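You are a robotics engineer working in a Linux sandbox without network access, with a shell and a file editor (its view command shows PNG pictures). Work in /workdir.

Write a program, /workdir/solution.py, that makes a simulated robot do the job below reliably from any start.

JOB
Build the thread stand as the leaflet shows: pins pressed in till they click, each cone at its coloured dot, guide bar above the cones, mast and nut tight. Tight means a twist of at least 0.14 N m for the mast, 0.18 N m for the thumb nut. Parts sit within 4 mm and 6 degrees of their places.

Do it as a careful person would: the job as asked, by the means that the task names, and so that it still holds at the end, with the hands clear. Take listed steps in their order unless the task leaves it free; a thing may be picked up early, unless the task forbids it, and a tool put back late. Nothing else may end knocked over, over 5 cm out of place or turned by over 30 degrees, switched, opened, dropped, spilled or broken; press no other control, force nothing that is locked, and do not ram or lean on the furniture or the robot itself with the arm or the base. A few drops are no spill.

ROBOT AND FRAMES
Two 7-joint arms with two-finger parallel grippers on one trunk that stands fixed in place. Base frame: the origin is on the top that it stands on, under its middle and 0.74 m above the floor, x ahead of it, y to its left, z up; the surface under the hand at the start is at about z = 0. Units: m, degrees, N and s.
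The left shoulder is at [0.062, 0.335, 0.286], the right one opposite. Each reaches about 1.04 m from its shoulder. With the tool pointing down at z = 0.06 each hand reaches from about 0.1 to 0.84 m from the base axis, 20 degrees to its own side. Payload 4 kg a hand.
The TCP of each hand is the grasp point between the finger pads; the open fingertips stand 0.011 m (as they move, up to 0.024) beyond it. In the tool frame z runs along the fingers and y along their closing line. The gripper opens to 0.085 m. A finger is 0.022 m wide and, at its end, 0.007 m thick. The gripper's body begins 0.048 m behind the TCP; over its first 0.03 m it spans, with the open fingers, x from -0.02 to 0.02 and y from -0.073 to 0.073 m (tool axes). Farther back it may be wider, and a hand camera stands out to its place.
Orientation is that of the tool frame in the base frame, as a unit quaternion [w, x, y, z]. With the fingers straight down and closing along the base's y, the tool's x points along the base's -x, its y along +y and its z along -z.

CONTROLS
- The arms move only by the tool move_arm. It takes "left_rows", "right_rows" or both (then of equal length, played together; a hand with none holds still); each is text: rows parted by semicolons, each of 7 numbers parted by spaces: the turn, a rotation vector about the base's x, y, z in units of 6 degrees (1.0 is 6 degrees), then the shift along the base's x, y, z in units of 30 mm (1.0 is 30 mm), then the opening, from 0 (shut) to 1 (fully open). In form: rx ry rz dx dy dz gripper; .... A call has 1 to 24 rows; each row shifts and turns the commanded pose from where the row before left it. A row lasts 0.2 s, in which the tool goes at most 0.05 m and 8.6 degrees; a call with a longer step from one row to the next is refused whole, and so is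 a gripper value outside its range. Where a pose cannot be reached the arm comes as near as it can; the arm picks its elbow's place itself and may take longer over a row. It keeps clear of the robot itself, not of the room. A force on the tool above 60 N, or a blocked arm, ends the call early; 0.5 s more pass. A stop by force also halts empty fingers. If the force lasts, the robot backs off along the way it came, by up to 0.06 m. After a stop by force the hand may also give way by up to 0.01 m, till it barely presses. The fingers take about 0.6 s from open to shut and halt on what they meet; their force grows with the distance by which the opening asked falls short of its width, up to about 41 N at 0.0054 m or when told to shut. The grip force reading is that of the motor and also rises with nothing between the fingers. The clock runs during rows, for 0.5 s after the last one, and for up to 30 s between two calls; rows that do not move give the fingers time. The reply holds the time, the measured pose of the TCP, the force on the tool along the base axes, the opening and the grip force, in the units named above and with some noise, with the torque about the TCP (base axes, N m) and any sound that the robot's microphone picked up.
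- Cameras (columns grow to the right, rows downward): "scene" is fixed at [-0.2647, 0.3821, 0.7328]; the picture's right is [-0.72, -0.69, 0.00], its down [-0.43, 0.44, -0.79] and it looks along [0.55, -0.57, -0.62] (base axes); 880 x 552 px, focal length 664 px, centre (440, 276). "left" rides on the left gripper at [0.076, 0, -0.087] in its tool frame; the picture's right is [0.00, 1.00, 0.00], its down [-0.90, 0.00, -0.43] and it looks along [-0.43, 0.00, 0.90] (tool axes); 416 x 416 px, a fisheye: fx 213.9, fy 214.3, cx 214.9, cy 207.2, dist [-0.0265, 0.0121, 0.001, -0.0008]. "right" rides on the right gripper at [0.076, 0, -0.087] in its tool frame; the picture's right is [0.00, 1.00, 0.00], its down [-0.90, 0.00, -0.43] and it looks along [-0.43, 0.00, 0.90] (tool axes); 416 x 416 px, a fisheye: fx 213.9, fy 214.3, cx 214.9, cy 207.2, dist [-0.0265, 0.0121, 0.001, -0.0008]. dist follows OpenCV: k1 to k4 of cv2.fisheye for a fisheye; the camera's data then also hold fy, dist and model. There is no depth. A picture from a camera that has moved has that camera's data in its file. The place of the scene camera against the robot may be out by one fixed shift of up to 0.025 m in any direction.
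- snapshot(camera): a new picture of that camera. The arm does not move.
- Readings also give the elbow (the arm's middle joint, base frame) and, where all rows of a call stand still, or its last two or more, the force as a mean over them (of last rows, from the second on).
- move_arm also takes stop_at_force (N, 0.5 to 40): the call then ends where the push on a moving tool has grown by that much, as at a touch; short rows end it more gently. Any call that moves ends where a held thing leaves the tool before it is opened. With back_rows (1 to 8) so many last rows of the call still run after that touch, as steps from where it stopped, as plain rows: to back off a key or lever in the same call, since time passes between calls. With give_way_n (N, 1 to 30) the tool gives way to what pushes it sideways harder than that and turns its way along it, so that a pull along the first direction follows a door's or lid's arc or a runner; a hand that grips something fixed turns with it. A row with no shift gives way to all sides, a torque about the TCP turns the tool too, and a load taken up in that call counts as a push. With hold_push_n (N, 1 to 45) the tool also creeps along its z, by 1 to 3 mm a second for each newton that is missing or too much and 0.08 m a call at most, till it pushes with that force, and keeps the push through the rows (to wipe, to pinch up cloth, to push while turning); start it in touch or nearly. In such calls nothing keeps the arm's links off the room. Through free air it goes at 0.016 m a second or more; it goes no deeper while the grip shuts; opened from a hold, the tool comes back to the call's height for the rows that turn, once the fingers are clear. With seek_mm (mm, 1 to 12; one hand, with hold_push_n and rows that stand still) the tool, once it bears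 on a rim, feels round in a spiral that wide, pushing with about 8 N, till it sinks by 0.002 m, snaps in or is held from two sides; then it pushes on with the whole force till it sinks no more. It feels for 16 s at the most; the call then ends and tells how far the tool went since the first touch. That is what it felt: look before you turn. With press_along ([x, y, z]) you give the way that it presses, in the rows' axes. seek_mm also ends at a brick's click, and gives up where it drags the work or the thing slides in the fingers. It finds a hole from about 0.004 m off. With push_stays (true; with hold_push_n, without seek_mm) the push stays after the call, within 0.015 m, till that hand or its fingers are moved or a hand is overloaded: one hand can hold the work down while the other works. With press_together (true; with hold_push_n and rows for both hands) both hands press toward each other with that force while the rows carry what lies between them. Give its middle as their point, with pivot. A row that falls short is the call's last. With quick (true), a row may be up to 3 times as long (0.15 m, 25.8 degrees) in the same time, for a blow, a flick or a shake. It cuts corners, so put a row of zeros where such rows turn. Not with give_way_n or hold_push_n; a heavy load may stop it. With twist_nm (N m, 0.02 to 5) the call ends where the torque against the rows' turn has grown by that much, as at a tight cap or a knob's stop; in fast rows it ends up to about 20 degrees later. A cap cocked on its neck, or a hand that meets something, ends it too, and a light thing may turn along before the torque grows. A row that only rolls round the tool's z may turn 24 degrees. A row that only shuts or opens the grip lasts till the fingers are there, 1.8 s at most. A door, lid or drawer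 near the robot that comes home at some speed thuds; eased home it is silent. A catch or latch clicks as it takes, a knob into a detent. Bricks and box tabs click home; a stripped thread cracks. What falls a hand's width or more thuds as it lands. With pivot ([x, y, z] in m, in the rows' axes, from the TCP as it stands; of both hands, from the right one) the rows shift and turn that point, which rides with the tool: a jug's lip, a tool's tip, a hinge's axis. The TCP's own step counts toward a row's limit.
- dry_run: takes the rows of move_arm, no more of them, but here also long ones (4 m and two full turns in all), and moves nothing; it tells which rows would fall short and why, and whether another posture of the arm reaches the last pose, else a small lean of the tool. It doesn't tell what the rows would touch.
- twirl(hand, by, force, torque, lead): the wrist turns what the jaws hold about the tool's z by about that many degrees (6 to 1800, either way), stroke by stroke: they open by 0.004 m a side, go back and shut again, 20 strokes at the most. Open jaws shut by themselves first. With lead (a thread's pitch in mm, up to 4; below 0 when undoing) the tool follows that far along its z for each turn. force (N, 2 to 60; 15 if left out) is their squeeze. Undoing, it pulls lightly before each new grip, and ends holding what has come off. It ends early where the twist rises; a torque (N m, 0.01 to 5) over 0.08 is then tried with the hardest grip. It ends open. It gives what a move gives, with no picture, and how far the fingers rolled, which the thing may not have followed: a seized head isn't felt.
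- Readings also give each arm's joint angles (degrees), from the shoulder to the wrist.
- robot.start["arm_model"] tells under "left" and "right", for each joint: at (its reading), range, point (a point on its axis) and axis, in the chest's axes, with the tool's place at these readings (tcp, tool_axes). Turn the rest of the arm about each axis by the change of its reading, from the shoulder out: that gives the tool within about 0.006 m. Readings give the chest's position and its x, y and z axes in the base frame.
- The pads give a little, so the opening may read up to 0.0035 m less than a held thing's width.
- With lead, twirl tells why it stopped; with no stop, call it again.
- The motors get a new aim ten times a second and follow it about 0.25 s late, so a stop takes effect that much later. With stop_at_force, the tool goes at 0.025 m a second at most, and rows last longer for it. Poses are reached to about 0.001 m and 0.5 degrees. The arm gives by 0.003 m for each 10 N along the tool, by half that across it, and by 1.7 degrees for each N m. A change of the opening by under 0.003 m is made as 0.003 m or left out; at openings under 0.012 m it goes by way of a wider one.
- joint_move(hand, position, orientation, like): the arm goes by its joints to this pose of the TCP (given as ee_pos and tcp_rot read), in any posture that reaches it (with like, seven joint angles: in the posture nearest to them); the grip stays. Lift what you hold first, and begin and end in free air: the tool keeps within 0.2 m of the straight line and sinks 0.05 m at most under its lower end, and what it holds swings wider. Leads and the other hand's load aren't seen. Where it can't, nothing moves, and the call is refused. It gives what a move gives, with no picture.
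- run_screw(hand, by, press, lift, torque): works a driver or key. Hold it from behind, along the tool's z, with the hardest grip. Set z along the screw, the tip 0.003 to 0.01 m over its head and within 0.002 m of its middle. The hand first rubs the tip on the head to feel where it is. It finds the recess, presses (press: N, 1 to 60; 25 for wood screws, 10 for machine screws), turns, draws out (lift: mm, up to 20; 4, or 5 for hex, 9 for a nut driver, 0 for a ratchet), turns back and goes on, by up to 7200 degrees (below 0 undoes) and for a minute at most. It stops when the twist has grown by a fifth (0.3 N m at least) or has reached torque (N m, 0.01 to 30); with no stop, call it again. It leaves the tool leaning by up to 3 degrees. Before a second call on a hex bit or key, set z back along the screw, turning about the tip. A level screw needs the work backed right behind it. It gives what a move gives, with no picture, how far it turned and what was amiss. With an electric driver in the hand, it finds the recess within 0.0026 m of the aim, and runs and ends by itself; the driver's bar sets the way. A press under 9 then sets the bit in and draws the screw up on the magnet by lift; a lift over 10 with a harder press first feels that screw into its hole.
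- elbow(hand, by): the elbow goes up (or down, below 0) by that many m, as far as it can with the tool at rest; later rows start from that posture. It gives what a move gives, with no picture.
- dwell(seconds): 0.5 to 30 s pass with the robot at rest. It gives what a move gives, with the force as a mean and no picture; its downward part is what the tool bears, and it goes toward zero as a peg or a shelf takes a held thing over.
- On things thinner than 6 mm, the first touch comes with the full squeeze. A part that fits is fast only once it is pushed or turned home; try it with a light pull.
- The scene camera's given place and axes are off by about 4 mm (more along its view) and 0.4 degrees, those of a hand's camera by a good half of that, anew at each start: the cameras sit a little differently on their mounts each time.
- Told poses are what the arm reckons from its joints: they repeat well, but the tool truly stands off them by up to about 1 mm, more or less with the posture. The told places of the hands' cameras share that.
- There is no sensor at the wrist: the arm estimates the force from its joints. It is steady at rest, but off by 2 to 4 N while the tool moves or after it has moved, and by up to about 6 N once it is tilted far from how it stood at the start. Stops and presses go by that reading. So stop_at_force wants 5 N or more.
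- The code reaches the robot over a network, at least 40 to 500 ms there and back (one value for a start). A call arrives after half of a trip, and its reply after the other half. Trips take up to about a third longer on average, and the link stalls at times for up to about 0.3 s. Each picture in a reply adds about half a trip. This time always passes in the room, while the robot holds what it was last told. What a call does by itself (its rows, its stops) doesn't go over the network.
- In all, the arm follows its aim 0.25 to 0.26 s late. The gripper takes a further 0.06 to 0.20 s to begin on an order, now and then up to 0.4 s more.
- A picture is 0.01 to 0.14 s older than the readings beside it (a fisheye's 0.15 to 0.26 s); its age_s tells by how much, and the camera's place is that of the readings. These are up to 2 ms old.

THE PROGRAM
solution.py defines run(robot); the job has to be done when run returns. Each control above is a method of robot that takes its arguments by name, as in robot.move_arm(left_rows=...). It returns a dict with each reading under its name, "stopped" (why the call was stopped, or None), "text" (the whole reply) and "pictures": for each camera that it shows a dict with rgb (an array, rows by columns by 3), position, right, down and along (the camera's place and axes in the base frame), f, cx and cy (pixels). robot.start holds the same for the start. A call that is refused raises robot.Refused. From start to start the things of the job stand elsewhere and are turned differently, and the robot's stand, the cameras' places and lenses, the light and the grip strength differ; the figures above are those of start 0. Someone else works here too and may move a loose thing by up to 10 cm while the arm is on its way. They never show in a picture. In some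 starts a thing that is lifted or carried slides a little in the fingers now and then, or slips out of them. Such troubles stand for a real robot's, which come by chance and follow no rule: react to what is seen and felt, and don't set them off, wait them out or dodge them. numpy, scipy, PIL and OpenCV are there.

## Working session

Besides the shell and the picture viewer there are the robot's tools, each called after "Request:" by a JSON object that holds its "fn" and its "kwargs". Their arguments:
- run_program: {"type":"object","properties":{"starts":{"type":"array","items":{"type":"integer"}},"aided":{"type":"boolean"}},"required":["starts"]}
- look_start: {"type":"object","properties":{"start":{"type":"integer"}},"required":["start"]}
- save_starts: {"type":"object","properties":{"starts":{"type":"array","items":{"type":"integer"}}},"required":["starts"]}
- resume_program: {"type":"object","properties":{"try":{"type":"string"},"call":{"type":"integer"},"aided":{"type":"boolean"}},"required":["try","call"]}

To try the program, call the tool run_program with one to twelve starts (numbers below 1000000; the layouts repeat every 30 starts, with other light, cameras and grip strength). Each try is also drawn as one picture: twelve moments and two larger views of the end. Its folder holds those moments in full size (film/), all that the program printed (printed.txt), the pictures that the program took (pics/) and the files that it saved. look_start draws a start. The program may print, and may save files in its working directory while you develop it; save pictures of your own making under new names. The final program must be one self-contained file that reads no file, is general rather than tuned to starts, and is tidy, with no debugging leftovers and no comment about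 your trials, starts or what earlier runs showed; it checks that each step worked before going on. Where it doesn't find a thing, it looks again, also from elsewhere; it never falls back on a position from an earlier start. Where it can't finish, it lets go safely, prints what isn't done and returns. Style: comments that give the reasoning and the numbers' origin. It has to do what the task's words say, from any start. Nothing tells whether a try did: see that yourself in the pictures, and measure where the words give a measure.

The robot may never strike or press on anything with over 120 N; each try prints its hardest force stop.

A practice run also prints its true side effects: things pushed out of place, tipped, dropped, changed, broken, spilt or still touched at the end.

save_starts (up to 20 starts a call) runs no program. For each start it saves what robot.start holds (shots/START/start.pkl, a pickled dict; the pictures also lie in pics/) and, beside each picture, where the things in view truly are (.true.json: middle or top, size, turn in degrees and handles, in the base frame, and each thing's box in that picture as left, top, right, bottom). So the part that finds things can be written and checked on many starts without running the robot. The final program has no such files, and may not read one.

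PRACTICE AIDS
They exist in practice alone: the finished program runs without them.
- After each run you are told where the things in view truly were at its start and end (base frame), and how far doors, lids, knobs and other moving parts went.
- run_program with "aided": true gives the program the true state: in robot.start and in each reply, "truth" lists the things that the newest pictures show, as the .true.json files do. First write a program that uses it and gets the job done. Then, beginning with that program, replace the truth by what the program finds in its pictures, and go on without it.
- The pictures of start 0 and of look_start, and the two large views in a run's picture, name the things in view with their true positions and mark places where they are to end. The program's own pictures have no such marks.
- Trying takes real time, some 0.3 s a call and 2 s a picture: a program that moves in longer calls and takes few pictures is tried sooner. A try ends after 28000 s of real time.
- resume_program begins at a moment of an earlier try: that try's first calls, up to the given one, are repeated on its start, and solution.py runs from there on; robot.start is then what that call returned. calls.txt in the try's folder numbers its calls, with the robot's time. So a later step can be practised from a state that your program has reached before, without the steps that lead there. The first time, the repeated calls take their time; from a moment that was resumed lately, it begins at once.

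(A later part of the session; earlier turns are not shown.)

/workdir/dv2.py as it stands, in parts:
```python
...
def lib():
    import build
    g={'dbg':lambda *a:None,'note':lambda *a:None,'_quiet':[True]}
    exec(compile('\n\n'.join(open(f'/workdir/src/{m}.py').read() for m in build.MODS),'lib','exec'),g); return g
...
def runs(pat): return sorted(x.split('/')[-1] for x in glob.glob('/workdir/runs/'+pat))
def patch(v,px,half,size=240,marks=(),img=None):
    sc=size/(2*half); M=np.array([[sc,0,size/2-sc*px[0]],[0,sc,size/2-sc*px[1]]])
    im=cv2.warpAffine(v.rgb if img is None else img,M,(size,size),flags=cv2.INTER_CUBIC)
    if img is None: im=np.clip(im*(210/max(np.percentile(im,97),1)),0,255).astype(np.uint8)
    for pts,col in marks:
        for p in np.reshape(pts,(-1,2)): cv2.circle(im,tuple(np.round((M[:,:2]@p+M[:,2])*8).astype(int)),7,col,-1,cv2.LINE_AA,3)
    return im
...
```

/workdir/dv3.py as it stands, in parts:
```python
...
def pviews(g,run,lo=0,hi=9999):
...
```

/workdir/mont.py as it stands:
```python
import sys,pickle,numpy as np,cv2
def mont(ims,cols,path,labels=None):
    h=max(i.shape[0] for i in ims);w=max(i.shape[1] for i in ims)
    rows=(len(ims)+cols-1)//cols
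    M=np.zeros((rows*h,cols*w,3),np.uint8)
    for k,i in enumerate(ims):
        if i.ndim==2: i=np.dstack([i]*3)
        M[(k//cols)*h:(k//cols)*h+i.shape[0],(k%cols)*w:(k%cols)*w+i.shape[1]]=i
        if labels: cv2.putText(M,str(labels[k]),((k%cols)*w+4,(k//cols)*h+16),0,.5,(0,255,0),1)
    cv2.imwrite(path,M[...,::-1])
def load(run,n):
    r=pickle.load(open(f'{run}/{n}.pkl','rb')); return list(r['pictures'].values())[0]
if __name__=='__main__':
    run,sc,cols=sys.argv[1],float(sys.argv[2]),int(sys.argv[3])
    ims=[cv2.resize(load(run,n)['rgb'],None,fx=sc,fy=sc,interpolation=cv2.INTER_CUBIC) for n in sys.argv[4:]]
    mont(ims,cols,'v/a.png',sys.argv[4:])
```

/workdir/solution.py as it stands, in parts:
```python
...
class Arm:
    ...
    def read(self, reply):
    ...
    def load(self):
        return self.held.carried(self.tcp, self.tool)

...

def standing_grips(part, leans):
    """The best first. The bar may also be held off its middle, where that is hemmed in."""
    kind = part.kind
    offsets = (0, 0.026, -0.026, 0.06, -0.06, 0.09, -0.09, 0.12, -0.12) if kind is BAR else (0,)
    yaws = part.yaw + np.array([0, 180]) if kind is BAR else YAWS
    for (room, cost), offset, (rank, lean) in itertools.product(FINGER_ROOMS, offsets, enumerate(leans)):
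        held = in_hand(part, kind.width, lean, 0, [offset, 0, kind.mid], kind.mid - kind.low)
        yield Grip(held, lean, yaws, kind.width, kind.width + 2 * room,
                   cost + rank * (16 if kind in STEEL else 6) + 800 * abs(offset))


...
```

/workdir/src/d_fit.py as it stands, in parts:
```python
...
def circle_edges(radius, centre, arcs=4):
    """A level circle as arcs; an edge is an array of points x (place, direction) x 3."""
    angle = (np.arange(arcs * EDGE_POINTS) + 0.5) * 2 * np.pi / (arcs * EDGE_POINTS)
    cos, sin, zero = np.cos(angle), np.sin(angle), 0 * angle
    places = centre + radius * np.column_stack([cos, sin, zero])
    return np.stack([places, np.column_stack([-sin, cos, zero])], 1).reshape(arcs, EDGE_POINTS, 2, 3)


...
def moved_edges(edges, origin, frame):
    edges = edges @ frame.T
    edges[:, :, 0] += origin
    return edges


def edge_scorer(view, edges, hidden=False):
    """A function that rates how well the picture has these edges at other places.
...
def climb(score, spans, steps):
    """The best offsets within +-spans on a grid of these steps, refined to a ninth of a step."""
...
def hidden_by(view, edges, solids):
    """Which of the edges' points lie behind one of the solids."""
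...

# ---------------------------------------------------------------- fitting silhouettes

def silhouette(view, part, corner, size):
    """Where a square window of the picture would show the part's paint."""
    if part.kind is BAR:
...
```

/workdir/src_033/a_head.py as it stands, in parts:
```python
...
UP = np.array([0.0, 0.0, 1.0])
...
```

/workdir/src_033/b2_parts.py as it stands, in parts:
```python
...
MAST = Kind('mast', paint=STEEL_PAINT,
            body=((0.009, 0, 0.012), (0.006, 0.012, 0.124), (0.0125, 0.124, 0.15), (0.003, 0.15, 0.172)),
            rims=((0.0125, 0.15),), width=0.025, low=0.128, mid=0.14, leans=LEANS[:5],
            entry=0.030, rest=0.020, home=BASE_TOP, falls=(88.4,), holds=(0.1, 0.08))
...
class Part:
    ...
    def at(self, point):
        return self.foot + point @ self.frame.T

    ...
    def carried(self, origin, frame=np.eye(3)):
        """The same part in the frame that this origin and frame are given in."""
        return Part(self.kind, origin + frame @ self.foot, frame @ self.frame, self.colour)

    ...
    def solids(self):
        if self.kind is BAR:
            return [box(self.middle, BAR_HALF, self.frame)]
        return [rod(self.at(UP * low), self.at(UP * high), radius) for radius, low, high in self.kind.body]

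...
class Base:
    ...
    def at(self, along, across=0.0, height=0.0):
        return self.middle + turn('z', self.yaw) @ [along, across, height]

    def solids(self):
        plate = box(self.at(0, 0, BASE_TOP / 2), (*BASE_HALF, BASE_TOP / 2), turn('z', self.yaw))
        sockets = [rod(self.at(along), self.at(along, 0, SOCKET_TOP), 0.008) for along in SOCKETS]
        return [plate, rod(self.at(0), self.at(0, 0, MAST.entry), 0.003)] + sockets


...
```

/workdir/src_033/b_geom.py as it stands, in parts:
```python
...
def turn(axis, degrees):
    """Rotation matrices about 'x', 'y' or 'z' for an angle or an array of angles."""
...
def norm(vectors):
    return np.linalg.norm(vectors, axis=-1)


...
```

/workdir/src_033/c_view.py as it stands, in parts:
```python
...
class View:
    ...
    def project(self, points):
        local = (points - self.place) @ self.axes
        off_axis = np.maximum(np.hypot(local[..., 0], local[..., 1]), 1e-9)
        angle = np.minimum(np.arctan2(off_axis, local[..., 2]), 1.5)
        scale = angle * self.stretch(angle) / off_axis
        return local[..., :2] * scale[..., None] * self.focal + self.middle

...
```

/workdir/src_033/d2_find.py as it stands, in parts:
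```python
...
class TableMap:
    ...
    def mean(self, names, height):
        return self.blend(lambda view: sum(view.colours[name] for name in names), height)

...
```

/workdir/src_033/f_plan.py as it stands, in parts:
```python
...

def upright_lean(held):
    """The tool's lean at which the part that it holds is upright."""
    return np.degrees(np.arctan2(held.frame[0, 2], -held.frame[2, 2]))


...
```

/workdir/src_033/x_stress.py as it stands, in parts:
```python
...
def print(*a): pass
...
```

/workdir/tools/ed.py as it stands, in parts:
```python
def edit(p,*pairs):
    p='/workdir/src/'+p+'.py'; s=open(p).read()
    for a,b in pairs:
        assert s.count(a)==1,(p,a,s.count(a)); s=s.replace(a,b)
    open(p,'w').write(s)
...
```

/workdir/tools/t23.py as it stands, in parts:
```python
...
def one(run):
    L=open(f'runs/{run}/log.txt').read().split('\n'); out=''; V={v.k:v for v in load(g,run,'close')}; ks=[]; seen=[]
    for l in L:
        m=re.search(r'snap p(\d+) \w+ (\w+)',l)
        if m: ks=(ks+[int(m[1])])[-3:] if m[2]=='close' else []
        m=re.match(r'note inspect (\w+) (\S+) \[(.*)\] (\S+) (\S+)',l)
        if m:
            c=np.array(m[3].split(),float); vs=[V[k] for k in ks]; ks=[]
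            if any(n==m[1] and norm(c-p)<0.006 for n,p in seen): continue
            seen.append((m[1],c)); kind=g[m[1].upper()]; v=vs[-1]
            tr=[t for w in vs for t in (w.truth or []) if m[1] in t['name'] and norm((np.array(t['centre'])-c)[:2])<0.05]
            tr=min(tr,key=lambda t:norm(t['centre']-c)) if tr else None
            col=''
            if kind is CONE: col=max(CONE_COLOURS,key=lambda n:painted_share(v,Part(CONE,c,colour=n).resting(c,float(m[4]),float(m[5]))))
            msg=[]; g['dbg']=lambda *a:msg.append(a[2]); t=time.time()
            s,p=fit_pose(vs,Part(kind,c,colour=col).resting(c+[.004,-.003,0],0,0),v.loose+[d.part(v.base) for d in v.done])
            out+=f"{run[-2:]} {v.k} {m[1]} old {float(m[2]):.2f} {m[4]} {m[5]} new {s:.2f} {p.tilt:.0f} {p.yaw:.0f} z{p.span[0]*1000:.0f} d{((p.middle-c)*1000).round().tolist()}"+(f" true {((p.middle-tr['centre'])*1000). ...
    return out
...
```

```bash
cd /workdir && cat src/g_place.py; cat src/z_dev.py src/x_resume.py build.py resume.json; cat /tmp/sk.py /tmp/ed.py
```

```text
# ---------------------------------------------------------------- the workplace

# Where each camera looks from (x, y, and the tool's yaw), 0.4 m above the table. The far views
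# have the steel parts against the wood; the near ones see both sides of the post and the pedestals.
VIEWPOINTS = {'right': ((0.2, -0.55, 105), (0.42, -0.5, 150), (0.46, -0.24, 180), (0.16, -0.14, 0)),
              'left': ((0.16, 0.14, 0), (0.46, 0.0, 180), (0.46, 0.24, 180), (0.28, 0.38, -120))}
VIEW_HEIGHT = 0.4
LEFT_WALL = box([0, 0.62, 1], (2, 0.1, 1))
FAR_WALL = box([0.79, 0, 1], (0.1, 2, 1))      # on the safe side, till the leaflet shows where it is


class Workplace:
    """What is known about the table, and how the arms get about above it and look at it."""

    def __init__(self, robot):
        self.arms = {hand: Arm(robot, hand) for hand in ('right', 'left')}
        self.base = self.leaflet = self.wood = None
        self.steps, self.done = [], []       # done: the steps whose parts are on the base
        self.loose, self.holders = [], []
        self.doubts = []                     # places where a close look did not bear the survey out
        self.first_survey = None             # its views, and a map of where it had no part of the kit
        self.step = self.lost = None         # the step in hand, and its part where it went missing
        self.surveys = self.attempt = 0
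        self.random = np.random.default_rng(0)

    # ------------------------------------------------------------ the room

    def wanted(self):
        return Counter((step.kind, step.colour) for step in self.steps if step not in self.done)

    def missing(self):
        parts = self.loose + [arm.held for arm in self.arms.values() if arm.held]
        return self.wanted() - Counter((part.kind, part.colour) for part in parts)

    def cover(self):
        """How high something unseen may stand on the table: a cone, or a part that is not accounted for."""
        kinds = [CONE, *(kind for kind, _ in self.missing())] if self.steps else [MAST]
        return max(kind.height for kind in kinds) + 0.012

    def stand(self, but_at=None):
        """The solids of the parts that are on the base, except those at one place."""
        return [solid for step in self.done if step.along != but_at for solid in step.part(self.base).solids()]

    def room(self, hand, picking=None, placing=None):
        """What this hand has to avoid while the other is parked, apart from what it works on."""
        firm = trunk_solids() + arm_solids('left' if hand == 'right' else 'right', PARKED)
        # An arm that reaches round the post to the other side may find no way back.
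        vague = [LEFT_WALL, box([-0.53, -0.6 * SIDE[hand], 0], (0.5, 0.5, 0.4))]
        if not (picking or placing):
            vague.append(box([0.3, 0, 0], (2, 2, self.cover())))
            if self.step and self.attempt:      # a part that was lost may be on its place
                firm += self.step.part(self.base).solids()
        if self.leaflet is None:
            return Room(firm, vague + [FAR_WALL])
        sheet, beyond = furniture(self.leaflet)
        firm += [sheet, *self.holders] + [solid for part in self.loose if part is not picking
                                          for solid in part.solids()]
        firm += self.stand(placing.along) if placing else self.stand() + self.base.solids()
        return Room(firm, vague + beyond)

    def open_spots(self, room):
        """Places on the bare wood before the robot with the most room round them, rather near the base."""
        gap = clearance(MAP[..., None, :] + 0.02 * UP, np.zeros(1), room.firm + room.vague)
        # The table reaches 0.55 m or more to each side of the leaflet; a part that tips over needs 0.12 m.
        inside = (MAP[..., 0] > 0.12) & (abs(MAP - self.leaflet[0])[..., 1] < 0.43)
        bare = ring_share(self.wood, 0, 0.06) ** 4 * inside
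        return peaks(gap * bare / (1 + norm(MAP - self.base.middle)), 8, 0.01, 0.08)

    # ------------------------------------------------------------ moving about

    def swing_to(self, arm, joints, tcp=None, tool=None):
        """Swings by a clear way; if the robot refuses or leaves that one, by another."""
        balls = hand_balls(arm.width)
        if arm.held:
            balls = np.concatenate([balls, arm.held.balls()])
        for detour in (False, True, True):
            vias = route(arm.name, arm.joints, joints, balls, self.room(arm.name), self.random, detour)
            with suppress(arm.robot.Refused, NoWay):
                for via in vias:
                    arm.swing(via)
                return arm.swing(joints, tcp, tool)
        raise NoWay(f'the {arm.name} arm refuses to swing there')

    def park(self, arm):
        if not arm.parked:
            self.swing_to(arm, np.append(PARKED[:6], np.clip(arm.joints[6], -160, 160)))

    def enter(self, column, opening=None):
        """Parks the other arm and brings this one to the column's top."""
        for hand, arm in self.arms.items():
            if hand != column.hand:
                self.park(arm)
        arm = self.arms[column.hand]
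        if opening is not None and abs(opening - arm.opening) > 0.002:
            arm.set_opening(opening)
        arm.ceiling = 0.0
        self.swing_to(arm, column.joints, column.top, column.tool)
        arm.ceiling = column.top[2]
        return arm

    def entry_cost(self, column):
        """After a failure some chance is mixed in, so that the same posture is not tried for ever."""
        arm = self.arms[column.hand]
        return (column.cost + swing_cost(arm.joints, column.joints) + 15 * arm.parked + 60 * arm.camera.poor
                + 30 * min(self.attempt, 3) * self.random.random())

    def enter_best(self, found, opening=None):
        """Enters the best of these columns; if there is no way to it, the best in quite another posture."""
        for _ in range(3):
            if not found:
                break
            best = min(found, key=self.entry_cost)
            with suppress(NoWay):
                return self.enter(best, opening)
            dbg('note noway', best.hand, best.joints.round())  # dev
            found = [column for column in found
                     if column.hand != best.hand or np.abs(column.joints - best.joints)[:6].max() > 20]
        raise NoWay('no arm has room for that')

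    # ------------------------------------------------------------ looking

    def look_from(self, found):
        """A view from one of these columns; none if there is no way there."""
        try:
            return [self.enter_best(found, FULL_OPENING).look()]
        except NoWay:
            return []

    def look_around(self):
        """Views of the whole table, from other places each time."""
        offset = (0.03 if self.surveys else 0) * turn('z', 137.5 * self.surveys)[:, 0]
        self.surveys += 1
        views = []
        for hand, arm in self.arms.items():
            arm.robot.tag = 'survey'  # dev
            own = [view for x, y, yaw in VIEWPOINTS[hand] for view in
                   self.look_from(view_columns(hand, offset + [x, y, VIEW_HEIGHT], yaw, self.room(hand)))]
            if arm.camera.wood is None:
                arm.camera.learn_wood(own)
            views += own
        return views

    def look_closely(self, part):
        """Three views from all round the part, each as low as there is room for."""
        floor, views = max(self.cover(), part.span[1] if part.foot[2] > 0.02 else 0), []
        for yaw in 360 * self.random.random() + np.array([0, 120, 240]):
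            self.arms['left'].robot.tag = 'close ' + part.kind.name  # dev
            place = part.middle * LEVEL - 0.09 * turn('z', yaw)[:, 0] + floor * UP
            views += self.look_from([column for hand in HANDS for height in (0.125, 0.19, 0.28) for column in
                                     view_columns(hand, place + height * UP, yaw, self.room(hand), 600 * height)])
        return views

    def roll_views(self, arm):
        """Two stations above the base, at each of which the camera rolls round the shut fingers.

        Nothing tall stands on the base's middle line yet, and the camera passes above the mast.
        """
        spots = [self.base.at(along) for along in np.linspace(-0.12, 0.12, 9)]
        spot = min(spots, key=lambda spot: abs(norm((spot - shoulder(arm.name))[:2]) - 0.42)
                   + 0.3 * norm(spot - self.base.middle))
        outward = spot - shoulder(arm.name)
        yaws = np.degrees(np.arctan2(outward[1], outward[0])) + np.array([50, 137, 223, 310])
        room = Room(self.room(arm.name).firm, [LEFT_WALL])
        stations = []
        for height in (0.27, 0.14):
            tcp = spot + height * UP
            ends = [columns(arm.name, tcp[None], tool_frame([yaw]), (0, 0), hand_balls(0), room) for yaw in yaws]
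            poses = [min(found, key=lambda column: column.cost) for found in ends if found]
            poses.sort(key=lambda column: column.joints[6] * -np.sign(arm.joints[6]))
            arm.robot.tag = f'cal{height}'  # dev
            stations.append([])
            for column in poses:
                if not stations[0]:
                    self.enter(column, 0)
                else:
                    arm.go(tcp)
                    arm.swing(column.joints, tcp, column.tool)
                stations[-1].append(arm.look())
        arm.withdraw()
        return stations

    # ------------------------------------------------------------ taking stock

    def get_bearings(self):
        """Finds the base, calibrates both cameras on it, reads which colour goes where, and finds the parts."""
        views = self.look_around()
        _quiet[0] = True  # dev
        base = find_base(views)
        if base is None:
            raise Trouble('the base is not in view')
        self.base, close = base, []
        for arm in reversed(self.arms.values()):
            stations = self.roll_views(arm)
            close += itertools.chain(*stations)
            own = [[view] for view in views if view.camera is arm.camera]
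            self.base = calibrate(arm.camera, stations + own, self.base)
        colours = dict(zip(SOCKETS, read_dots(close, self.base)))
        dbg('dots', colours)  # dev
        # The leaflet's order. The inner places come first, while the hand still has room for them.
        self.steps = [Step(MAST), *(Step(kind, along, colours[along] if kind is CONE else '')
                                    for kind in (PIN, SEAT, CONE, CAP) for along in sorted(SOCKETS, key=abs)),
                      Step(BAR), Step(NUT)]
        self.first_survey = None
        self.take_stock(views)
        _quiet[0] = False  # dev

    def resurvey(self):
        views = self.look_around()
        _quiet[0] = True  # dev
        found = find_base(views)
        if found:
            # The search by colour is only good to a few mm, and may take one end for the other.
            turned = wrap(found.yaw - self.base.yaw, 180)
            if norm(found.middle - self.base.middle) + 0.002 * abs(turned) > 0.006:
                self.base = Base(found.middle, self.base.yaw + turned)
        self.track_base(views, 0.006)
        self.take_stock(views)
        _quiet[0] = False  # dev

    def track_base(self, views, span=0.004, solids=()):
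        """Follows the base, which shifts a little as parts go on, and which someone may move."""
        base, score = fit_base(views, self.base, span, [step.part(self.base) for step in self.done], solids)
        dbg('base fit', score, (base.middle - self.base.middle)[:2] * 1000, base.yaw - self.base.yaw)  # dev
        # A retry has just had a survey, which vouches for the base's place: less evidence will then do.
        if score < GRAIN * (0.75 if self.attempt else 1):
            raise Trouble('the base is not where it was')
        self.base = base

    def take_stock(self, views):
        """Finds the leaflet and all parts that are still loose."""
        table = TableMap(views)
        self.leaflet = self.leaflet or find_leaflet(table)
        if self.leaflet is None:
            raise Trouble('the leaflet is not in view')
        self.wood = table.mean(('wood', 'yellow', 'purple'), 0.0)
        trust = clear_of(trunk_solids())
        for place in self.doubts:
            trust[norm(MAP - place * LEVEL) < 0.015] *= 0.7
        known, taken = self.loose, [*self.base.solids(), under_leaflet(self.leaflet)]
        found = find_standing(table, self.wanted(), trust * clear_of(taken),
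                              [solid for solid in self.holders if not solid.round])
        # A part at a new place may have fallen there: only a close look tells how it lies.
        self.loose = [part for part in found if not self.first_survey or part.kind in (BAR, PIN) or any(
            old.kind is part.kind and not old.fallen and norm(old.foot - part.foot) < 0.008 for old in known)]
        self.holders += holders([part for part in self.loose if part.foot[2] > 0
                                 and all(holder.distance(part.foot) > 0.004 for holder in self.holders)])
        # A bar that lies across a holder or the base is perched on it.
        for bar in (part for part in self.loose if part.kind is BAR):
            if clearance(bar.balls()[:, :3], np.zeros(1), self.holders + self.base.solids()) < BAR_HALF[1]:
                bar.foot[2] = 0.002
        # Upright steel hardly shows from afar, and it may stay upright where it lands.
        for part in (self.lost, *known, *found):
            if part and part.kind in (STEEL if part is self.lost else (MAST,)) and self.missing()[part.kind, '']:
                self.inspect(part)
        for kind, colour in self.missing():
            if kind is not BAR:
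                self.search(table, trust, Part(kind, np.zeros(3), colour=colour))
        if not self.first_survey:
            self.first_survey = views, clear_of([solid for part in self.loose for solid in part.solids()], 0.03)
        dbg('loose', [(p.kind.name, p.colour, p.middle[:2].round(4).tolist(), round(p.tilt)) for p in self.loose])  # dev

    def leads(self, table, part):
        """A map of how well each place is worth a close look for this part."""
        scores, on_wood = likeness(table, part, self.leaflet), ring_share(self.wood, 0.04, 0.07)
        if not self.first_survey:
            return scores * on_wood
        # What looked like it from the start is something else; and it has probably not gone far.
        views, bare = self.first_survey
        before = cv2.dilate(likeness(TableMap(views), part, self.leaflet),
                            shape(lambda x, y: np.hypot(x, y) <= 0.016, 0.016))
        near = np.exp(-(norm(MAP - self.lost.middle * LEVEL) / 0.25) ** 2) if self.lost else 1
        return (scores - before * bare) * (0.4 + 0.6 * on_wood) * (0.5 + 0.5 * near)

    def search(self, table, trust, part):
        """Inspects the likeliest places, one after the other, till no such part is missing."""
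        key = part.kind, part.colour
        scores = self.leads(table, part) * trust
        for _ in range(self.missing()[key] + 2):
            scores *= clear_of([solid for other in self.loose for solid in other.solids()], 0.002)
            for place in peaks(scores, min(1, self.missing()[key]), 0.06):
                scores[norm(MAP - place) < 0.015 + part.kind.height / 4] = 0
                self.inspect(part.resting(place, 0, 0))

    def inspect(self, part):
        """Looks closely at where a part may be. If it is there, it joins the loose ones as it lies."""
        views = self.look_closely(part.resting(part.middle, 0, 0))
        if len(views) < 2:
            return
        others = self.loose + [step.part(self.base) for step in self.steps if step in self.done or step is self.step]
        paints = {view: paint_beside(view, part, others, self.leaflet) for view in views}
        score, seen = fit_pose(paints, part)
        # The search may have caught only one end of it, or have taken the mast's foot for its head.
        again = seen.carried(-0.035 * (part.kind is MAST) * seen.frame[:, 2] * LEVEL)
        if norm((again.middle - part.middle)[:2]) > 0.012:
            score, seen = max((score, seen), fit_pose(paints, again), key=lambda fit: fit[0])
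        dbg('note inspect', part.kind.name, score, seen.middle, round(seen.tilt), round(seen.yaw))  # dev
        # A sharp, fully painted outline would score 1. Blur halves that, and half of the part may be hidden.
        if score > 0.27 and all(norm(seen.middle - other.middle) > 0.012 for other in others):
            self.loose.append(seen)
import pickle, time, traceback
_log = open('log.txt', 'w', buffering=1)
_pics = []; _ctx = []
def dbg(*a):
    _log.write(' '.join(str(np.round(x, 4)) if isinstance(x, (np.ndarray, float)) else str(x) for x in a) + '\n')
class Recorder:
    def __init__(s, robot):
        s._r = robot; s.start = robot.start; s.Refused = robot.Refused; s.n = 0; s.last = robot.start; s.truth = robot.start.get('truth'); s.tag = ''; s.t0 = time.time()
    def __getattr__(s, name):
        f = getattr(s._r, name)
        def call(**kw):
            s.n += 1
            show = {k: (f"{v.count(';') + 1}x[{v.split(';')[0]}]" if k.endswith('rows') else np.round(v, 4).tolist() if isinstance(v, list) else v) for k, v in kw.items()}
            try: r = f(**kw)
            except s.Refused as e:
                dbg(f'  #{s.n} {name} {show} REFUSED {e}'); raise
            if name == 'snapshot':
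                c = kw['camera']; p = dict(r['pictures'][c]); k = len(_pics); _pics.append(1)
                rec = dict(pic=p, hand=c, read={a: b for a, b in s.last.items() if a.startswith(('left', 'right', 'clock'))}, truth=r.get('truth'), tag=s.tag, call=s.n, ctx=pickle.dumps(_ctx[0]()) if _ctx else None)
                s.truth = r.get('truth')
                pickle.dump(rec, open(f'p{k:03d}.pkl', 'wb')); dbg(f'  #{s.n} snap p{k:03d} {c} {s.tag} real={time.time() - s.t0:.0f}')
            elif name == 'dry_run': dbg(f'  #{s.n} dry {show} {r["text"][:200]}')
            else:
                s.last = r
                h = kw.get('hand') or ('left' if 'left_rows' in kw else 'right' if 'right_rows' in kw else None)
                if h:
                    extra = [l for l in r['text'].split('\n') if l and not l.startswith(('left_', 'right_', 'chest', 'clock', 'left joints', 'right joints', 'stopped in', 'truth'))]
                    dbg(f'  #{s.n} {name} {show} | t={r["clock"]} p={r[h + "_ee_pos"]} F={r[h + "_wrist_force"]} w={r[h + "_width"]} g={r[h + "_gripper_force"]} J={r[h + "_joint angles"]} stop={r["stopped"]} {extra}'.replace("'", ''))
            return r
        return call
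_notes = []
_quiet = [False]
def note(views, models, middle, found, best, solids):
    if _quiet[0]: return
    for v, e in list(zip(views, models))[:1]:
        pts = (e[:, :, 0] - middle) @ turn('z', found[2]).T + middle + found * [1, 1, 0]
        vis = v.shows(e[:, :, 0]) & ~hidden_by(v, e, solids)
        _notes.append(dict(k=getattr(v, 'k', -1), px=v.project(pts)[vis], found=found, score=best))
    pickle.dump(_notes, open('notes.pkl', 'wb'))
def dev_snap(arm):
    arm.robot.snapshot(camera=arm.name)
def dev_ctx(job):
    P = lambda p: p and (p.kind.name, p.foot, p.frame, p.colour)
    return dict(base=job.base and (job.base.middle, job.base.yaw), done=[(s.kind.name, s.along, s.colour) for s in job.done], loose=[P(p) for p in job.loose],
                held={h: P(a.held) for h, a in job.arms.items()}, mount={h: a.camera.mount for h, a in job.arms.items()}, wood={h: a.camera.wood for h, a in job.arms.items()}, leaflet=job.leaflet)
import json, glob, os
def old_views(run, cams, hi):
    C = np.array([[0, 1, 0], [-0.9, 0, -0.43], [-0.43, 0, 0.9]]).T; C /= np.linalg.norm(C, axis=0); V = []
    for f in sorted(glob.glob(f'/workdir/runs/{run}/pics/*t.json'), key=lambda f: int(os.path.basename(f).split('_')[0])):
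        n, h = os.path.basename(f)[:-5].split('_'); n = int(n)
        if n == 0 or n > hi: continue
        p = json.load(open(f)); p['rgb'] = cv2.imread(f[:-4] + 'png')[..., ::-1].copy()
        tool = Rotation.from_matrix(np.column_stack([p['right'], p['down'], p['along']])).as_matrix() @ C.T
        v = View(cams[h], p, np.array(p['position']) - tool @ CAMERA_IN_TOOL, tool, 0.085 if abs(p['position'][2] - 0.4) < 0.005 else 0.0); v.k = n; v.hand = h; V.append(v)
    return V
def restore(job, run):
    V = old_views(run, {h: a.camera for h, a in job.arms.items()}, 125); _quiet[0] = True
    S = list(itertools.takewhile(lambda v: v.width, V))
    for h, a in job.arms.items(): a.camera.learn_wood([v for v in S if v.hand == h])
    job.base = find_base(S); close = []
    for h in HANDS:
        st = [[v for v in V if v.hand == h and abs(v.tcp[2] - z) < 0.004][:4] for z in (0.27, 0.14)]; close += st[0] + st[1]
        job.base = calibrate(job.arms[h].camera, st + [[v] for v in S if v.hand == h], job.base)
    colours = dict(zip(SOCKETS, read_dots(close, job.base)))
    job.steps = [Step(MAST), *(Step(kind, along, colours[along] if kind is CONE else '') for kind in (PIN, SEAT, CONE, CAP) for along in sorted(SOCKETS, key=abs)), Step(BAR), Step(NUT)]
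    job.take_stock(S); job.surveys = 1; _quiet[0] = False
def run(robot):
    name, n, more, lost = json.load(open('/workdir/resume.json'))
    robot = Recorder(robot); job = Job(robot); _ctx.append(lambda: dev_ctx(job))
    restore(job, name); job.done = job.steps[:n]; job.finished = set(job.done)
    if more == 'skew':
        globals()['MOST_SKEW'] = 2; job.loose = []; job.step = Step(NUT); job.align_bar(); return job.stand_down()
    orig = job.carry_out; step0 = job.steps[n]
    def first(step):
        job.carry_out = orig; raise Trouble('resumed', Part(step0.kind, np.array(lost), colour=step0.colour))
    job.carry_out = first; globals()['ATTEMPTS'] = 2
    try:
        for step in job.steps[n:n + more]: dbg('=====', str(step)); job.persist(step)
    except Trouble as t: print(t)
    job.stand_down()
import sys,re
MODS=['a_head','b_geom','b2_parts','c_view','d_fit','d2_find','e_arm','f_plan','g_place','h_job']
def build(final=False,extra=()):
    src='\n\n'.join(open(f'/workdir/src/{m}.py').read() for m in MODS+([] if final else ['z_dev'])+list(extra))
    if final: src=''.join(l for l in src.splitlines(True) if not l.rstrip().endswith('# dev'))
    return src
if __name__=='__main__':
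    a=sys.argv[1:]; final='final' in a
    src=build(final,[x for x in a if x!='final']); compile(src,'solution.py','exec'); open('/workdir/solution.py','w').write(src); print(len(src.splitlines()),'lines')
["030_start144", 3, 2, [0.443,-0.149,0.05]]
import sys; sys.path.insert(0,'/workdir')
from dv3 import *
from multiprocessing import Pool
T={105:(0.245,-0.235,-90,-89),106:(0.26,-0.131,-92,-90),107:(0.281,-0.172,-87,-87),108:(0.235,-0.195,-92,-92),109:(0.214,-0.074,101,104),110:(0.298,-0.154,-89,-90),111:(0.304,-0.187,-87,-84),113:(0.31,-0.187,-90,-88),115:(0.29,-0.198,-87,-91)}
def one(s):
    g=lib(); exec(open('/workdir/src/x_resume.py').read(),g); globals().update({k:v for k,v in g.items() if not k.startswith('__') and k!='T'})
    r=dv.rec('runs/020_start63',0)
    class R:
        Refused=KeyError
        start=r['read']
    run=f'034_start{s}'; job=Job(R); job.take_stock=lambda S:None; restore(job,run)
    calls=[l.split() for l in open(f'runs/{run}/calls.txt')]; n=len(calls)
    V=[v for v in pviews(g,run,n-(260 if s==115 else 130)) if v.k>30]
    for v in V: v.camera=job.arms[v.hand].camera; v.set_mount(v.camera.mount)
    x,y,yaw,by=T[s]; base=Base(np.array([x,y,0]),job.base.yaw+wrap(yaw-job.base.yaw,180)); out=[]
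    C=[v for v in V if abs(norm(v.place[:2]-base.middle[:2])-0.09)<0.005 and min(abs(v.place[2]-0.178-h) for h in (0.125,0.19,0.28))<0.004]
    for i in range(0,len(C)-2,3):
        views=C[i:i+3]; job.base=base; job.done=job.steps[:-1] if i==0 else job.steps; job.look_closely=lambda p:views; g['MOST_SKEW']=-1
        try: b=job.skewed_bar(); out.append((views[0].k,round(float(wrap(b.yaw-job.base.yaw,180)),1)))
        except Exception as e: out.append(str(e))
    return s,by-yaw,out
if __name__=='__main__':
    for r in Pool(3).map(one,T): print(r)
def edit(p,*pairs):
    p='/workdir/src/'+p+'.py'; s=open(p).read()
    for a,b in pairs:
        assert s.count(a)==1,(p,a,s.count(a)); s=s.replace(a,b)
    open(p,'w').write(s)
def between(p,a,b,new):
    p='/workdir/src/'+p+'.py'; s=open(p).read(); i=s.index(a); j=s.index(b,i) if b else len(s)
    open(p,'w').write(s[:i]+new+s[j:])
```

```bash
cd /workdir && cat dv3.py dv.py | head -70; grep -n "def turn" -A8 src/b_geom.py; nproc; ls runs | sed 's/_.*//' | uniq -c | tail -18 | tr '\n' ' '
```

```text
# views from the pics/ folder of a run of the final build
import json,glob,os,numpy as np,cv2
from dv2 import *
def pviews(g,run,lo=0,hi=9999):
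    cams={h:g['Camera']() for h in ('left','right')}; V=[]
    C=np.array([[0,1,0],[-0.9,0,-0.43],[-0.43,0,0.9]]).T; C/=np.linalg.norm(C,axis=0)
    for f in sorted(glob.glob(f'/workdir/runs/{run}/pics/*t.json'),key=lambda f:int(os.path.basename(f).split('_')[0])):
        n,h=os.path.basename(f)[:-5].split('_'); n=int(n)
        if n==0 or not (n<30 or lo<=n<=hi): continue
        p=json.load(open(f)); p['rgb']=cv2.imread(f[:-4]+'png')[...,::-1].copy()
        A=g['Rotation'].from_matrix(np.column_stack([p['right'],p['down'],p['along']])).as_matrix(); tool=A@C.T
        v=g['View'](cams[h],p,np.array(p['position'])-tool@g['CAMERA_IN_TOOL'],tool,0.085); v.k=n; v.hand=h; V.append(v)
    for h,c in cams.items(): c.learn_wood([v for v in V if v.hand==h and v.k<30 and abs(v.place[2]-.4)<.005])
    return V
import pickle,glob,sys,os,numpy as np,cv2
from mont import mont
def recs(run): return [pickle.load(open(f,'rb')) for f in sorted(glob.glob(f'{run}/p[0-9][0-9][0-9].pkl'))]
def rec(run,k): return pickle.load(open(f'{run}/p{k:03d}.pkl','rb'))
def lib(*mods):
    g={}; exec(compile(''.join(open(f'/workdir/src/{m}.py').read()+'\n\n' for m in mods),'lib','exec'),g); g.setdefault('dbg',lambda *a:None); return g
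def view(g,r,cam=None):
    h=r['hand']; w,x,y,z=r['read'][h+'_tcp_rot']; own=cam is None; cam=cam or g['Camera']()
    v=g['View'](cam,r['pic'],np.array(r['read'][h+'_ee_pos']),g['Rotation'].from_quat([x,y,z,w]).as_matrix(),r['read'][h+'_width']); v.tag=r['tag']; v.hand=h; v.truth=r['truth']
    if own: cam.learn_wood([v])
    return v
def run_views(g,run):
    cams={h:g['Camera']() for h in ('left','right')}; V=[view(g,r,cams[r['hand']]) for r in recs(run)]
    for h,c in cams.items():
        px=[v for v in V if v.hand==h and v.tag=='survey']
        if px: c.learn_wood(px)
    return V,cams
PAL={'wood':(190,140,80),'white':(255,255,255),'grey':(130,130,130),'black':(0,0,0),'purple':(160,0,200),'red':(255,0,0),'yellow':(255,255,0),'green':(0,200,0),'blue':(0,60,255)}
def classes(v): return (sum(v.colours[k][...,None]*np.array(c) for k,c in PAL.items())*np.where(v.free_depth>1,1,.35)[...,None]).astype(np.uint8)
def shot_views(g,s):
    d=pickle.load(open(f'/workdir/shots/{s}/start.pkl','rb')); out=[]
    for h in ('left','right'):
        out.append(view(g,dict(pic=d['pictures'][h],hand=h,read=d,tag=f'{s}{h[0]}',truth=None)))
    return out
def truth(s):
    import json; th={}
    for c in ['scene','left','right']:
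        for t in json.load(open(f'/workdir/shots/{s%30}/pics/000_{c}.true.json'))['things']: th[(t['name'],tuple(t['centre']))]=t
    o={}
    for t in th.values(): o.setdefault(t['name'],[]).append(t)
    return o
SHOTS=sorted(int(s) for s in os.listdir('/workdir/shots'))
if __name__=='__main__':
    run,sc,cols=sys.argv[1],float(sys.argv[2]),int(sys.argv[3]); ks=[int(a) for a in sys.argv[4:]]
    rs=[rec(run,k) for k in ks]
    mont([cv2.resize(r['pic']['rgb'],None,fx=sc,fy=sc,interpolation=cv2.INTER_CUBIC) for r in rs],cols,'v/a.png',[f"{k} {r['tag']}" for k,r in zip(ks,rs)])
3:def turn(axis, degrees):
4-    """Rotation matrices about 'x', 'y' or 'z' for an angle or an array of angles."""
5-    angle = np.radians(np.asarray(degrees, float))
6-    i, j = {'x': (1, 2), 'y': (2, 0), 'z': (0, 1)}[axis]
7-    out = np.zeros(angle.shape + (3, 3)) + np.eye(3)
8-    out[..., i, i] = out[..., j, j] = np.cos(angle)
9-    out[..., j, i] = np.sin(angle)
10-    out[..., i, j] = -np.sin(angle)
11-    return out
2
     12 017       8 018       4 019      10 020      12 021       8 022       9 024       9 025       1 026       1 027       1 028       1 029       7 030       1 031       1 032       1 033      10 034      10 035 
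```

```bash
cd /workdir && cat dv2.py && cp -r src src_035 && python3 - <<'E'
import sys; sys.path.insert(0,'/tmp')
from ed import *
edit('d_fit',('''

# ---------------------------------------------------------------- fitting silhouettes
''','''

def fit_hold(views, held):
    """The held mast, in the tool's frame, as these views show it: it can slide and tip between the pads."""
    axis = held.frame[:, 2]
    rims = np.concatenate([circle_edges(radius, end * UP) for radius, *ends in MAST.body[::2] for end in ends])
    rims = moved_edges(rims, held.foot, held.frame)
    scorers = {}
    for view in views:
        edges = moved_edges(rims, view.tcp, view.tool)
        scorers[view] = edge_scorer(view, edges, hidden_by(view, edges, held.carried(view.tcp, view.tool).solids()))

    def score(trials):
        slides, tips = trials.T
        points = (rims[:, :, 0] - slides[:, None, None, None] * axis) @ turn('y', -tips)[:, None]
        return np.mean([scorer(view.tcp + points @ view.tool.T) for view, scorer in scorers.items()], 0)
    (slide, tip), best = climb(score, [0.018, 8], [0.0007, 0.4])
    dbg('hold', round(slide * 1000, 1), round(tip, 1), round(best, 3), round(score(np.zeros((1, 2)))[0], 3))  # dev
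    return held.carried(-slide * axis).carried(0, turn('y', tip)), best


# ---------------------------------------------------------------- fitting silhouettes
'''))
E
grep -l "over mast" runs/*/log.txt | wc -l; grep -c "over mast" runs/*/log.txt | grep -v ":[01]$"
```

```text
import pickle,numpy as np,cv2,glob,re
import dv
from mont import mont
def lib():
    import build
    g={'dbg':lambda *a:None,'note':lambda *a:None,'_quiet':[True]}
    exec(compile('\n\n'.join(open(f'/workdir/src/{m}.py').read() for m in build.MODS),'lib','exec'),g); return g
def load(g,run,pat='.'):
    "yields (k, view, ctx) with calibrated cameras"
    out=[]
    for k,r in enumerate(dv.recs('/workdir/runs/'+run)):
        if not re.search(pat,r['tag']): continue
        c=pickle.loads(r['ctx']); h=r['hand']; cam=g['Camera'](); cam.mount=c['mount'][h]; cam.wood=c['wood'][h]
        v=dv.view(g,r,cam); v.k=k; v.run=run; v.call=r['call']
        K={n.lower():g[n] for n in 'MAST PIN SEAT CONE CAP BAR NUT'.split()}
        P=lambda p:p and g['Part'](K[p[0]],p[1],p[2],p[3])
        v.base=c['base'] and g['Base'](*c['base']); v.done=[g['Step'](K[s[0]],s[1],s[2]) for s in c['done']]
        v.loose=[P(p) for p in c['loose']]; v.held=P(c['held'][h]); v.leaflet=c['leaflet']; v.kind=K.get(r['tag'].split()[-1]); v.ctx=c
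        out.append(v)
    return out
def runs(pat): return sorted(x.split('/')[-1] for x in glob.glob('/workdir/runs/'+pat))
def patch(v,px,half,size=240,marks=(),img=None):
    sc=size/(2*half); M=np.array([[sc,0,size/2-sc*px[0]],[0,sc,size/2-sc*px[1]]])
    im=cv2.warpAffine(v.rgb if img is None else img,M,(size,size),flags=cv2.INTER_CUBIC)
    if img is None: im=np.clip(im*(210/max(np.percentile(im,97),1)),0,255).astype(np.uint8)
    for pts,col in marks:
        for p in np.reshape(pts,(-1,2)): cv2.circle(im,tuple(np.round((M[:,:2]@p+M[:,2])*8).astype(int)),7,col,-1,cv2.LINE_AA,3)
    return im
def surveys(g,run):
    "groups of survey views, with the cameras' final calibration; .base/.done/.leaflet as the program then had them"
    R=dv.recs('/workdir/runs/'+run); last=pickle.loads(R[-1]['ctx']); V=load(g,run,'^survey'); out=[]
    cams={}
    for h in ('left','right'):
        cams[h]=g['Camera'](); cams[h].mount=last['mount'][h]; cams[h].wood=last['wood'][h]
    for v in V:
        v.camera=cams[v.hand]; v.set_mount(v.camera.mount)
        if out and out[-1][-1].k==v.k-1 and not (out[-1][-1].hand=='left' and v.hand=='right'): out[-1].append(v)
        else: out.append([v])
    for S in out:
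        nxt=[r for r in R[S[-1].k+1:] if not r['tag'].startswith(('cal','survey'))]
        c=pickle.loads(nxt[0]['ctx']) if nxt else last
        S[0].base=g['Base'](*c['base']); S[0].leaflet=c['leaflet']
    return out
def true_pins(run):
    t=dv.truth(int(run.split('start')[1]))['spool pin'][0]; c=np.array(t['centre']); a=np.radians(t['yaw']); d=np.array([-np.sin(a),np.cos(a),0]); d=d*-np.sign(d[1])
    return np.array([[c[0],c[1],0]+.05*i*d for i in range(4)])
61
runs/016_start0/log.txt:3
runs/016_start1/log.txt:3
runs/016_start4/log.txt:3
runs/017_start0/log.txt:3
runs/017_start1/log.txt:3
runs/017_start13/log.txt:3
runs/017_start15/log.txt:6
runs/017_start2/log.txt:3
runs/017_start23/log.txt:3
runs/017_start28/log.txt:3
runs/017_start3/log.txt:3
runs/017_start4/log.txt:3
runs/017_start5/log.txt:3
runs/017_start8/log.txt:3
runs/018_start36/log.txt:2
runs/018_start37/log.txt:2
runs/018_start39/log.txt:2
runs/018_start40/log.txt:2
runs/018_start41/log.txt:2
runs/018_start42/log.txt:2
runs/018_start44/log.txt:2
runs/018_start46/log.txt:2
runs/019_start45/log.txt:3
runs/019_start52/log.txt:3
runs/019_start53/log.txt:3
runs/019_start60/log.txt:3
runs/020_start61/log.txt:3
runs/020_start62/log.txt:5
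runs/020_start63/log.txt:3
runs/020_start64/log.txt:6
runs/020_start65/log.txt:3
runs/020_start66/log.txt:6
runs/020_start67/log.txt:5
runs/020_start68/log.txt:5
runs/020_start69/log.txt:5
runs/020_start70/log.txt:7
runs/021_start71/log.txt:2
runs/021_start74/log.txt:3
runs/021_start75/log.txt:2
runs/021_start76/log.txt:2
runs/021_start77/log.txt:2
runs/021_start78/log.txt:5
runs/021_start79/log.txt:8
runs/021_start80/log.txt:10
runs/021_start82/log.txt:4
runs/024_start103/log.txt:3
runs/024_start112/log.txt:3
runs/024_start118/log.txt:3
runs/024_start87/log.txt:3
runs/024_start90/log.txt:4
runs/024_start92/log.txt:3
runs/024_start93/log.txt:3
runs/024_start94/log.txt:3
runs/024_start98/log.txt:3
runs/030_start136/log.txt:2
runs/030_start137/log.txt:8
runs/030_start139/log.txt:4
runs/030_start141/log.txt:3
runs/030_start144/log.txt:3
runs/030_start146/log.txt:3
runs/030_start149/log.txt:3
```

```bash
cd /workdir && cmp solution.py tools/solution_033.py && echo "solution.py unchanged"; diff -rq src src_035; grep -n "def fit_hold" src/d_fit.py
cat > /tmp/h1.py <<'E'
import sys; sys.path.insert(0,'/workdir')
from dv3 import *
import time
g=lib(); out=[]
for run in runs('02[0145]_*')+runs('030_*')+runs('019_*'):
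    if not os.path.exists(f'runs/{run}/log.txt'): continue
    try: V=load(g,run,'^(high|over) mast')
    except Exception as e: print(run,e); continue
    log=open(f'runs/{run}/log.txt').read()
    for a,b in zip(V,V[1:]):
        if a.tag.startswith('high') and b.k==a.k+1 and b.held is not None:
            seg=log[log.index(f'snap p{b.k:03d}'):]; seg=seg[:seg.find(' snap ',20)]
            t=re.findall(r'touch mast \[([^\]]*)\]',seg)
            out.append(dict(run=run,k=b.k,n=len(t),last=t[-1] if t else '',held=(b.held.foot,b.held.frame),mount=b.camera.mount,wood=b.camera.wood,
                views=[(dv.rec('runs/'+run,v.k)['pic'],v.tcp,v.tool,v.width) for v in (a,b)]))
exec(open('/workdir/src/x_resume.py').read(),g)
r=dv.rec('runs/020_start63',0)
class R:
    Refused=KeyError
    start=r['read']
run='035_start122'; job=g['Job'](R); job.take_stock=lambda S:None; g['restore'](job,run)
V={v.k:v for v in pviews(g,run,120,280)}; cam=job.arms['right'].camera
held=next(g['standing_grips'](g['Part'](g['MAST'],np.zeros(3)),(0,))).held
for ks in ((133,137),(272,276)):
    vs=[]
    for k in ks:
        p=json.load(open(f'runs/{run}/pics/{k}_right.json')); p['rgb']=V[k].rgb; vs.append((p,V[k].tcp,V[k].tool,0.0235))
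    out.append(dict(run=run,k=k,n=-1,last='',held=(held.foot,held.frame),mount=cam.mount,wood=cam.wood,views=vs))
pickle.dump(out,open('/tmp/holds.pkl','wb')); print(len(out))
E
time python3 /tmp/h1.py
```

```text
solution.py unchanged
Files src/d_fit.py and src_035/d_fit.py differ
127:def fit_hold(views, held):
34
real	0m26.733s
user	0m10.456s
sys	0m3.707s
```

```bash
cd /workdir && cat > /tmp/h2.py <<'E'
import sys; sys.path.insert(0,'/workdir')
from dv3 import *
import time
g=lib(); D=pickle.load(open('/tmp/holds.pkl','rb')); msg=[]; g['dbg']=lambda *a:msg.append(a[1:]); ims=[];lab=[]
for d in D:
    cam=g['Camera'](); cam.mount=d['mount']; cam.wood=d['wood']
    V=[g['View'](cam,*v) for v in d['views']]; held=g['Part'](g['MAST'],*d['held']); t=time.time()
    new,s=g['fit_hold'](V,held); v=V[1]
    e=(new.carried(v.tcp,v.tool).foot-held.carried(v.tcp,v.tool).foot)*1000
    print(d['run'][:3],d['run'][9:],d['k'],'lean',round(g['upright_lean'](held)),'w',round(v.width*1000),'pecks',d['n'],[float(x) for x in msg[-1]],e.round(1),'last',' '.join(f'{float(x):.1f}' for x in d['last'].split()),round(time.time()-t,1))
    def pts(h):
        p=h.carried(v.tcp,v.tool); return v.project(p.at(np.concatenate([g['circle_edges'](r,e*g['UP'],2) for r,*ends in g['MAST'].body[::2] for e in ends])[:,:,0]))
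    if np.linalg.norm(e)>1.6 or len(ims)<2:
        ims.append(patch(v,pts(held).mean((0,1)),75,300,[(pts(new),(0,255,0))])); lab.append(f"{d['run'][9:]} {d['k']}")
mont(ims[:16],4,'v/a.png',lab)
E
python3 /tmp/h2.py
```

```text
020 61 26 lean 0 w 24 pecks 1 [3.7, -0.0, 0.315, 0.247] [ 0.1 -0.1 -3.7] last -0.1 -0.0 23.5 0.2
020 62 36 lean 0 w 24 pecks 1 [1.6, -0.2, 0.349, 0.319] [ 0.4 -0.2 -1.6] last 0.0 0.9 20.3 0.2
020 63 26 lean 0 w 25 pecks 1 [4.9, -0.8, 0.365, 0.291] [-0.4 -2.1 -4.9] last -1.0 -0.2 24.7 0.2
020 67 36 lean 0 w 25 pecks 1 [0.4, -0.3, 0.374, 0.367] [ 0.7 -0.3 -0.4] last -0.1 0.1 20.1 0.2
020 68 36 lean 0 w 25 pecks 1 [0.2, -0.4, 0.354, 0.346] [ 1.1  0.4 -0.2] last -0.8 -0.6 20.2 0.2
020 70 62 lean 0 w 25 pecks 3 [5.8, -1.2, 0.294, 0.248] [ 2.8 -1.6 -5.8] last -2.7 3.0 20.6 0.2
021 74 26 lean 0 w 25 pecks 0 [-0.1, -0.4, 0.366, 0.351] [ 1.  -0.6  0.1] last  0.2
021 78 39 lean 12 w 24 pecks 1 [0.5, 0.4, 0.326, 0.322] [-1.  -0.1 -0.4] last -0.2 0.5 20.5 0.2
021 79 39 lean 0 w 25 pecks 3 [0.3, -2.2, 0.429, 0.378] [-4.8 -3.4 -0.2] last -0.0 0.0 16.1 0.2
021 79 54 lean 0 w 25 pecks 1 [1.1, -0.2, 0.305, 0.295] [ 0.3 -0.4 -1.1] last -0.5 -0.1 20.1 0.2
021 80 80 lean 78 w 12 pecks 1 [1.2, 0.8, 0.365, 0.308] [ 0.7 -1.2 -1. ] last -0.5 0.3 20.5 0.2
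021 82 39 lean 79 w 12 pecks 1 [0.8, 1.2, 0.305, 0.241] [-0.2  2.2 -0.4] last -1.6 0.2 20.4 0.2
024 103 26 lean 12 w 25 pecks 1 [-1.1, -0.8, 0.367, 0.332] [1.7 1.  1.1] last -0.7 -0.5 20.1 0.2
024 112 26 lean 12 w 25 pecks 1 [0.2, -0.7, 0.299, 0.283] [ 1.9 -0.4 -0.2] last -0.7 -0.0 20.2 0.2
024 118 26 lean 0 w 24 pecks 1 [0.7, -0.2, 0.382, 0.372] [ 0.4 -0.2 -0.7] last -0.4 0.3 20.2 0.2
024 87 26 lean 0 w 25 pecks 1 [0.5, 0.0, 0.326, 0.322] [ 0.   0.  -0.5] last 0.5 -0.1 20.0 0.2
024 90 42 lean 68 w 12 pecks 1 [-10.2, 1.2, 0.378, 0.236] [-1.3  1.5 10.5] last 0.3 -0.5 18.5 0.2
024 92 26 lean 0 w 25 pecks 1 [1.3, -1.8, 0.351, 0.317] [ 4.4 -2.1 -1.3] last -0.3 0.9 20.2 0.2
024 93 26 lean 0 w 25 pecks 1 [-0.6, -0.5, 0.398, 0.37] [ 1.2 -0.7  0.6] last -1.4 0.3 20.4 0.2
024 94 26 lean 0 w 24 pecks 1 [-0.5, -0.5, 0.372, 0.339] [1.  0.9 0.5] last 0.5 -0.3 20.3 0.2
024 98 26 lean 12 w 24 pecks 1 [-2.3, 0.0, 0.337, 0.324] [-0.  -0.   2.3] last -1.0 0.2 20.0 0.2
030 137 39 lean 0 w 24 pecks 1 [-1.2, 0.3, 0.407, 0.386] [ 0.6 -0.3  1.2] last -2.0 0.8 15.6 0.2
030 137 51 lean 0 w 25 pecks 1 [0.3, -0.5, 0.343, 0.333] [ 1.2 -0.5 -0.3] last -1.4 0.1 20.1 0.2
030 139 42 lean 64 w 12 pecks 1 [0.5, 2.3, 0.38, 0.289] [-3.6  2.2  0. ] last 0.7 -0.1 21.0 0.2
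030 141 26 lean 0 w 25 pecks 3 [0.5, -0.3, 0.346, 0.338] [ 0.6 -0.4 -0.5] last 0.0 0.1 20.2 0.2
030 144 26 lean 0 w 25 pecks 1 [0.7, -0.6, 0.386, 0.368] [-0.2 -1.6 -0.7] last 0.0 0.2 20.3 0.2
030 146 26 lean 0 w 25 pecks 1 [0.5, -0.5, 0.358, 0.341] [-0.1 -1.3 -0.5] last -0.4 0.8 20.0 0.2
030 149 26 lean 0 w 24 pecks 3 [17.8, 0.4, 0.3, 0.174] [ -1.    0.6 -17.8] last -1.8 -1.5 20.4 0.2
019 45 26 lean 12 w 25 pecks 1 [-1.2, -0.8, 0.325, 0.319] [ 2.1 -0.2  1.1] last 0.1 -0.0 20.0 0.2
019 52 26 lean 12 w 24 pecks 1 [-0.3, -0.6, 0.322, 0.313] [ 1.5 -0.3  0.3] last -1.2 0.4 20.2 0.2
019 53 26 lean 0 w 24 pecks 1 [0.9, -0.4, 0.354, 0.336] [ 0.  -1.2 -0.9] last 0.1 0.2 20.2 0.2
019 60 26 lean 0 w 24 pecks 1 [1.0, -0.5, 0.392, 0.358] [ 1.3 -0.3 -1. ] last 0.1 0.8 20.1 0.2
035 122 137 lean 0 w 24 pecks -1 [17.3, -1.5, 0.328, 0.247] [  1.7  -4.  -17.2] last  0.2
035 122 276 lean 0 w 24 pecks -1 [0.2, -4.9, 0.345, 0.267] [9.9 8.4 0.4] last  0.2
```

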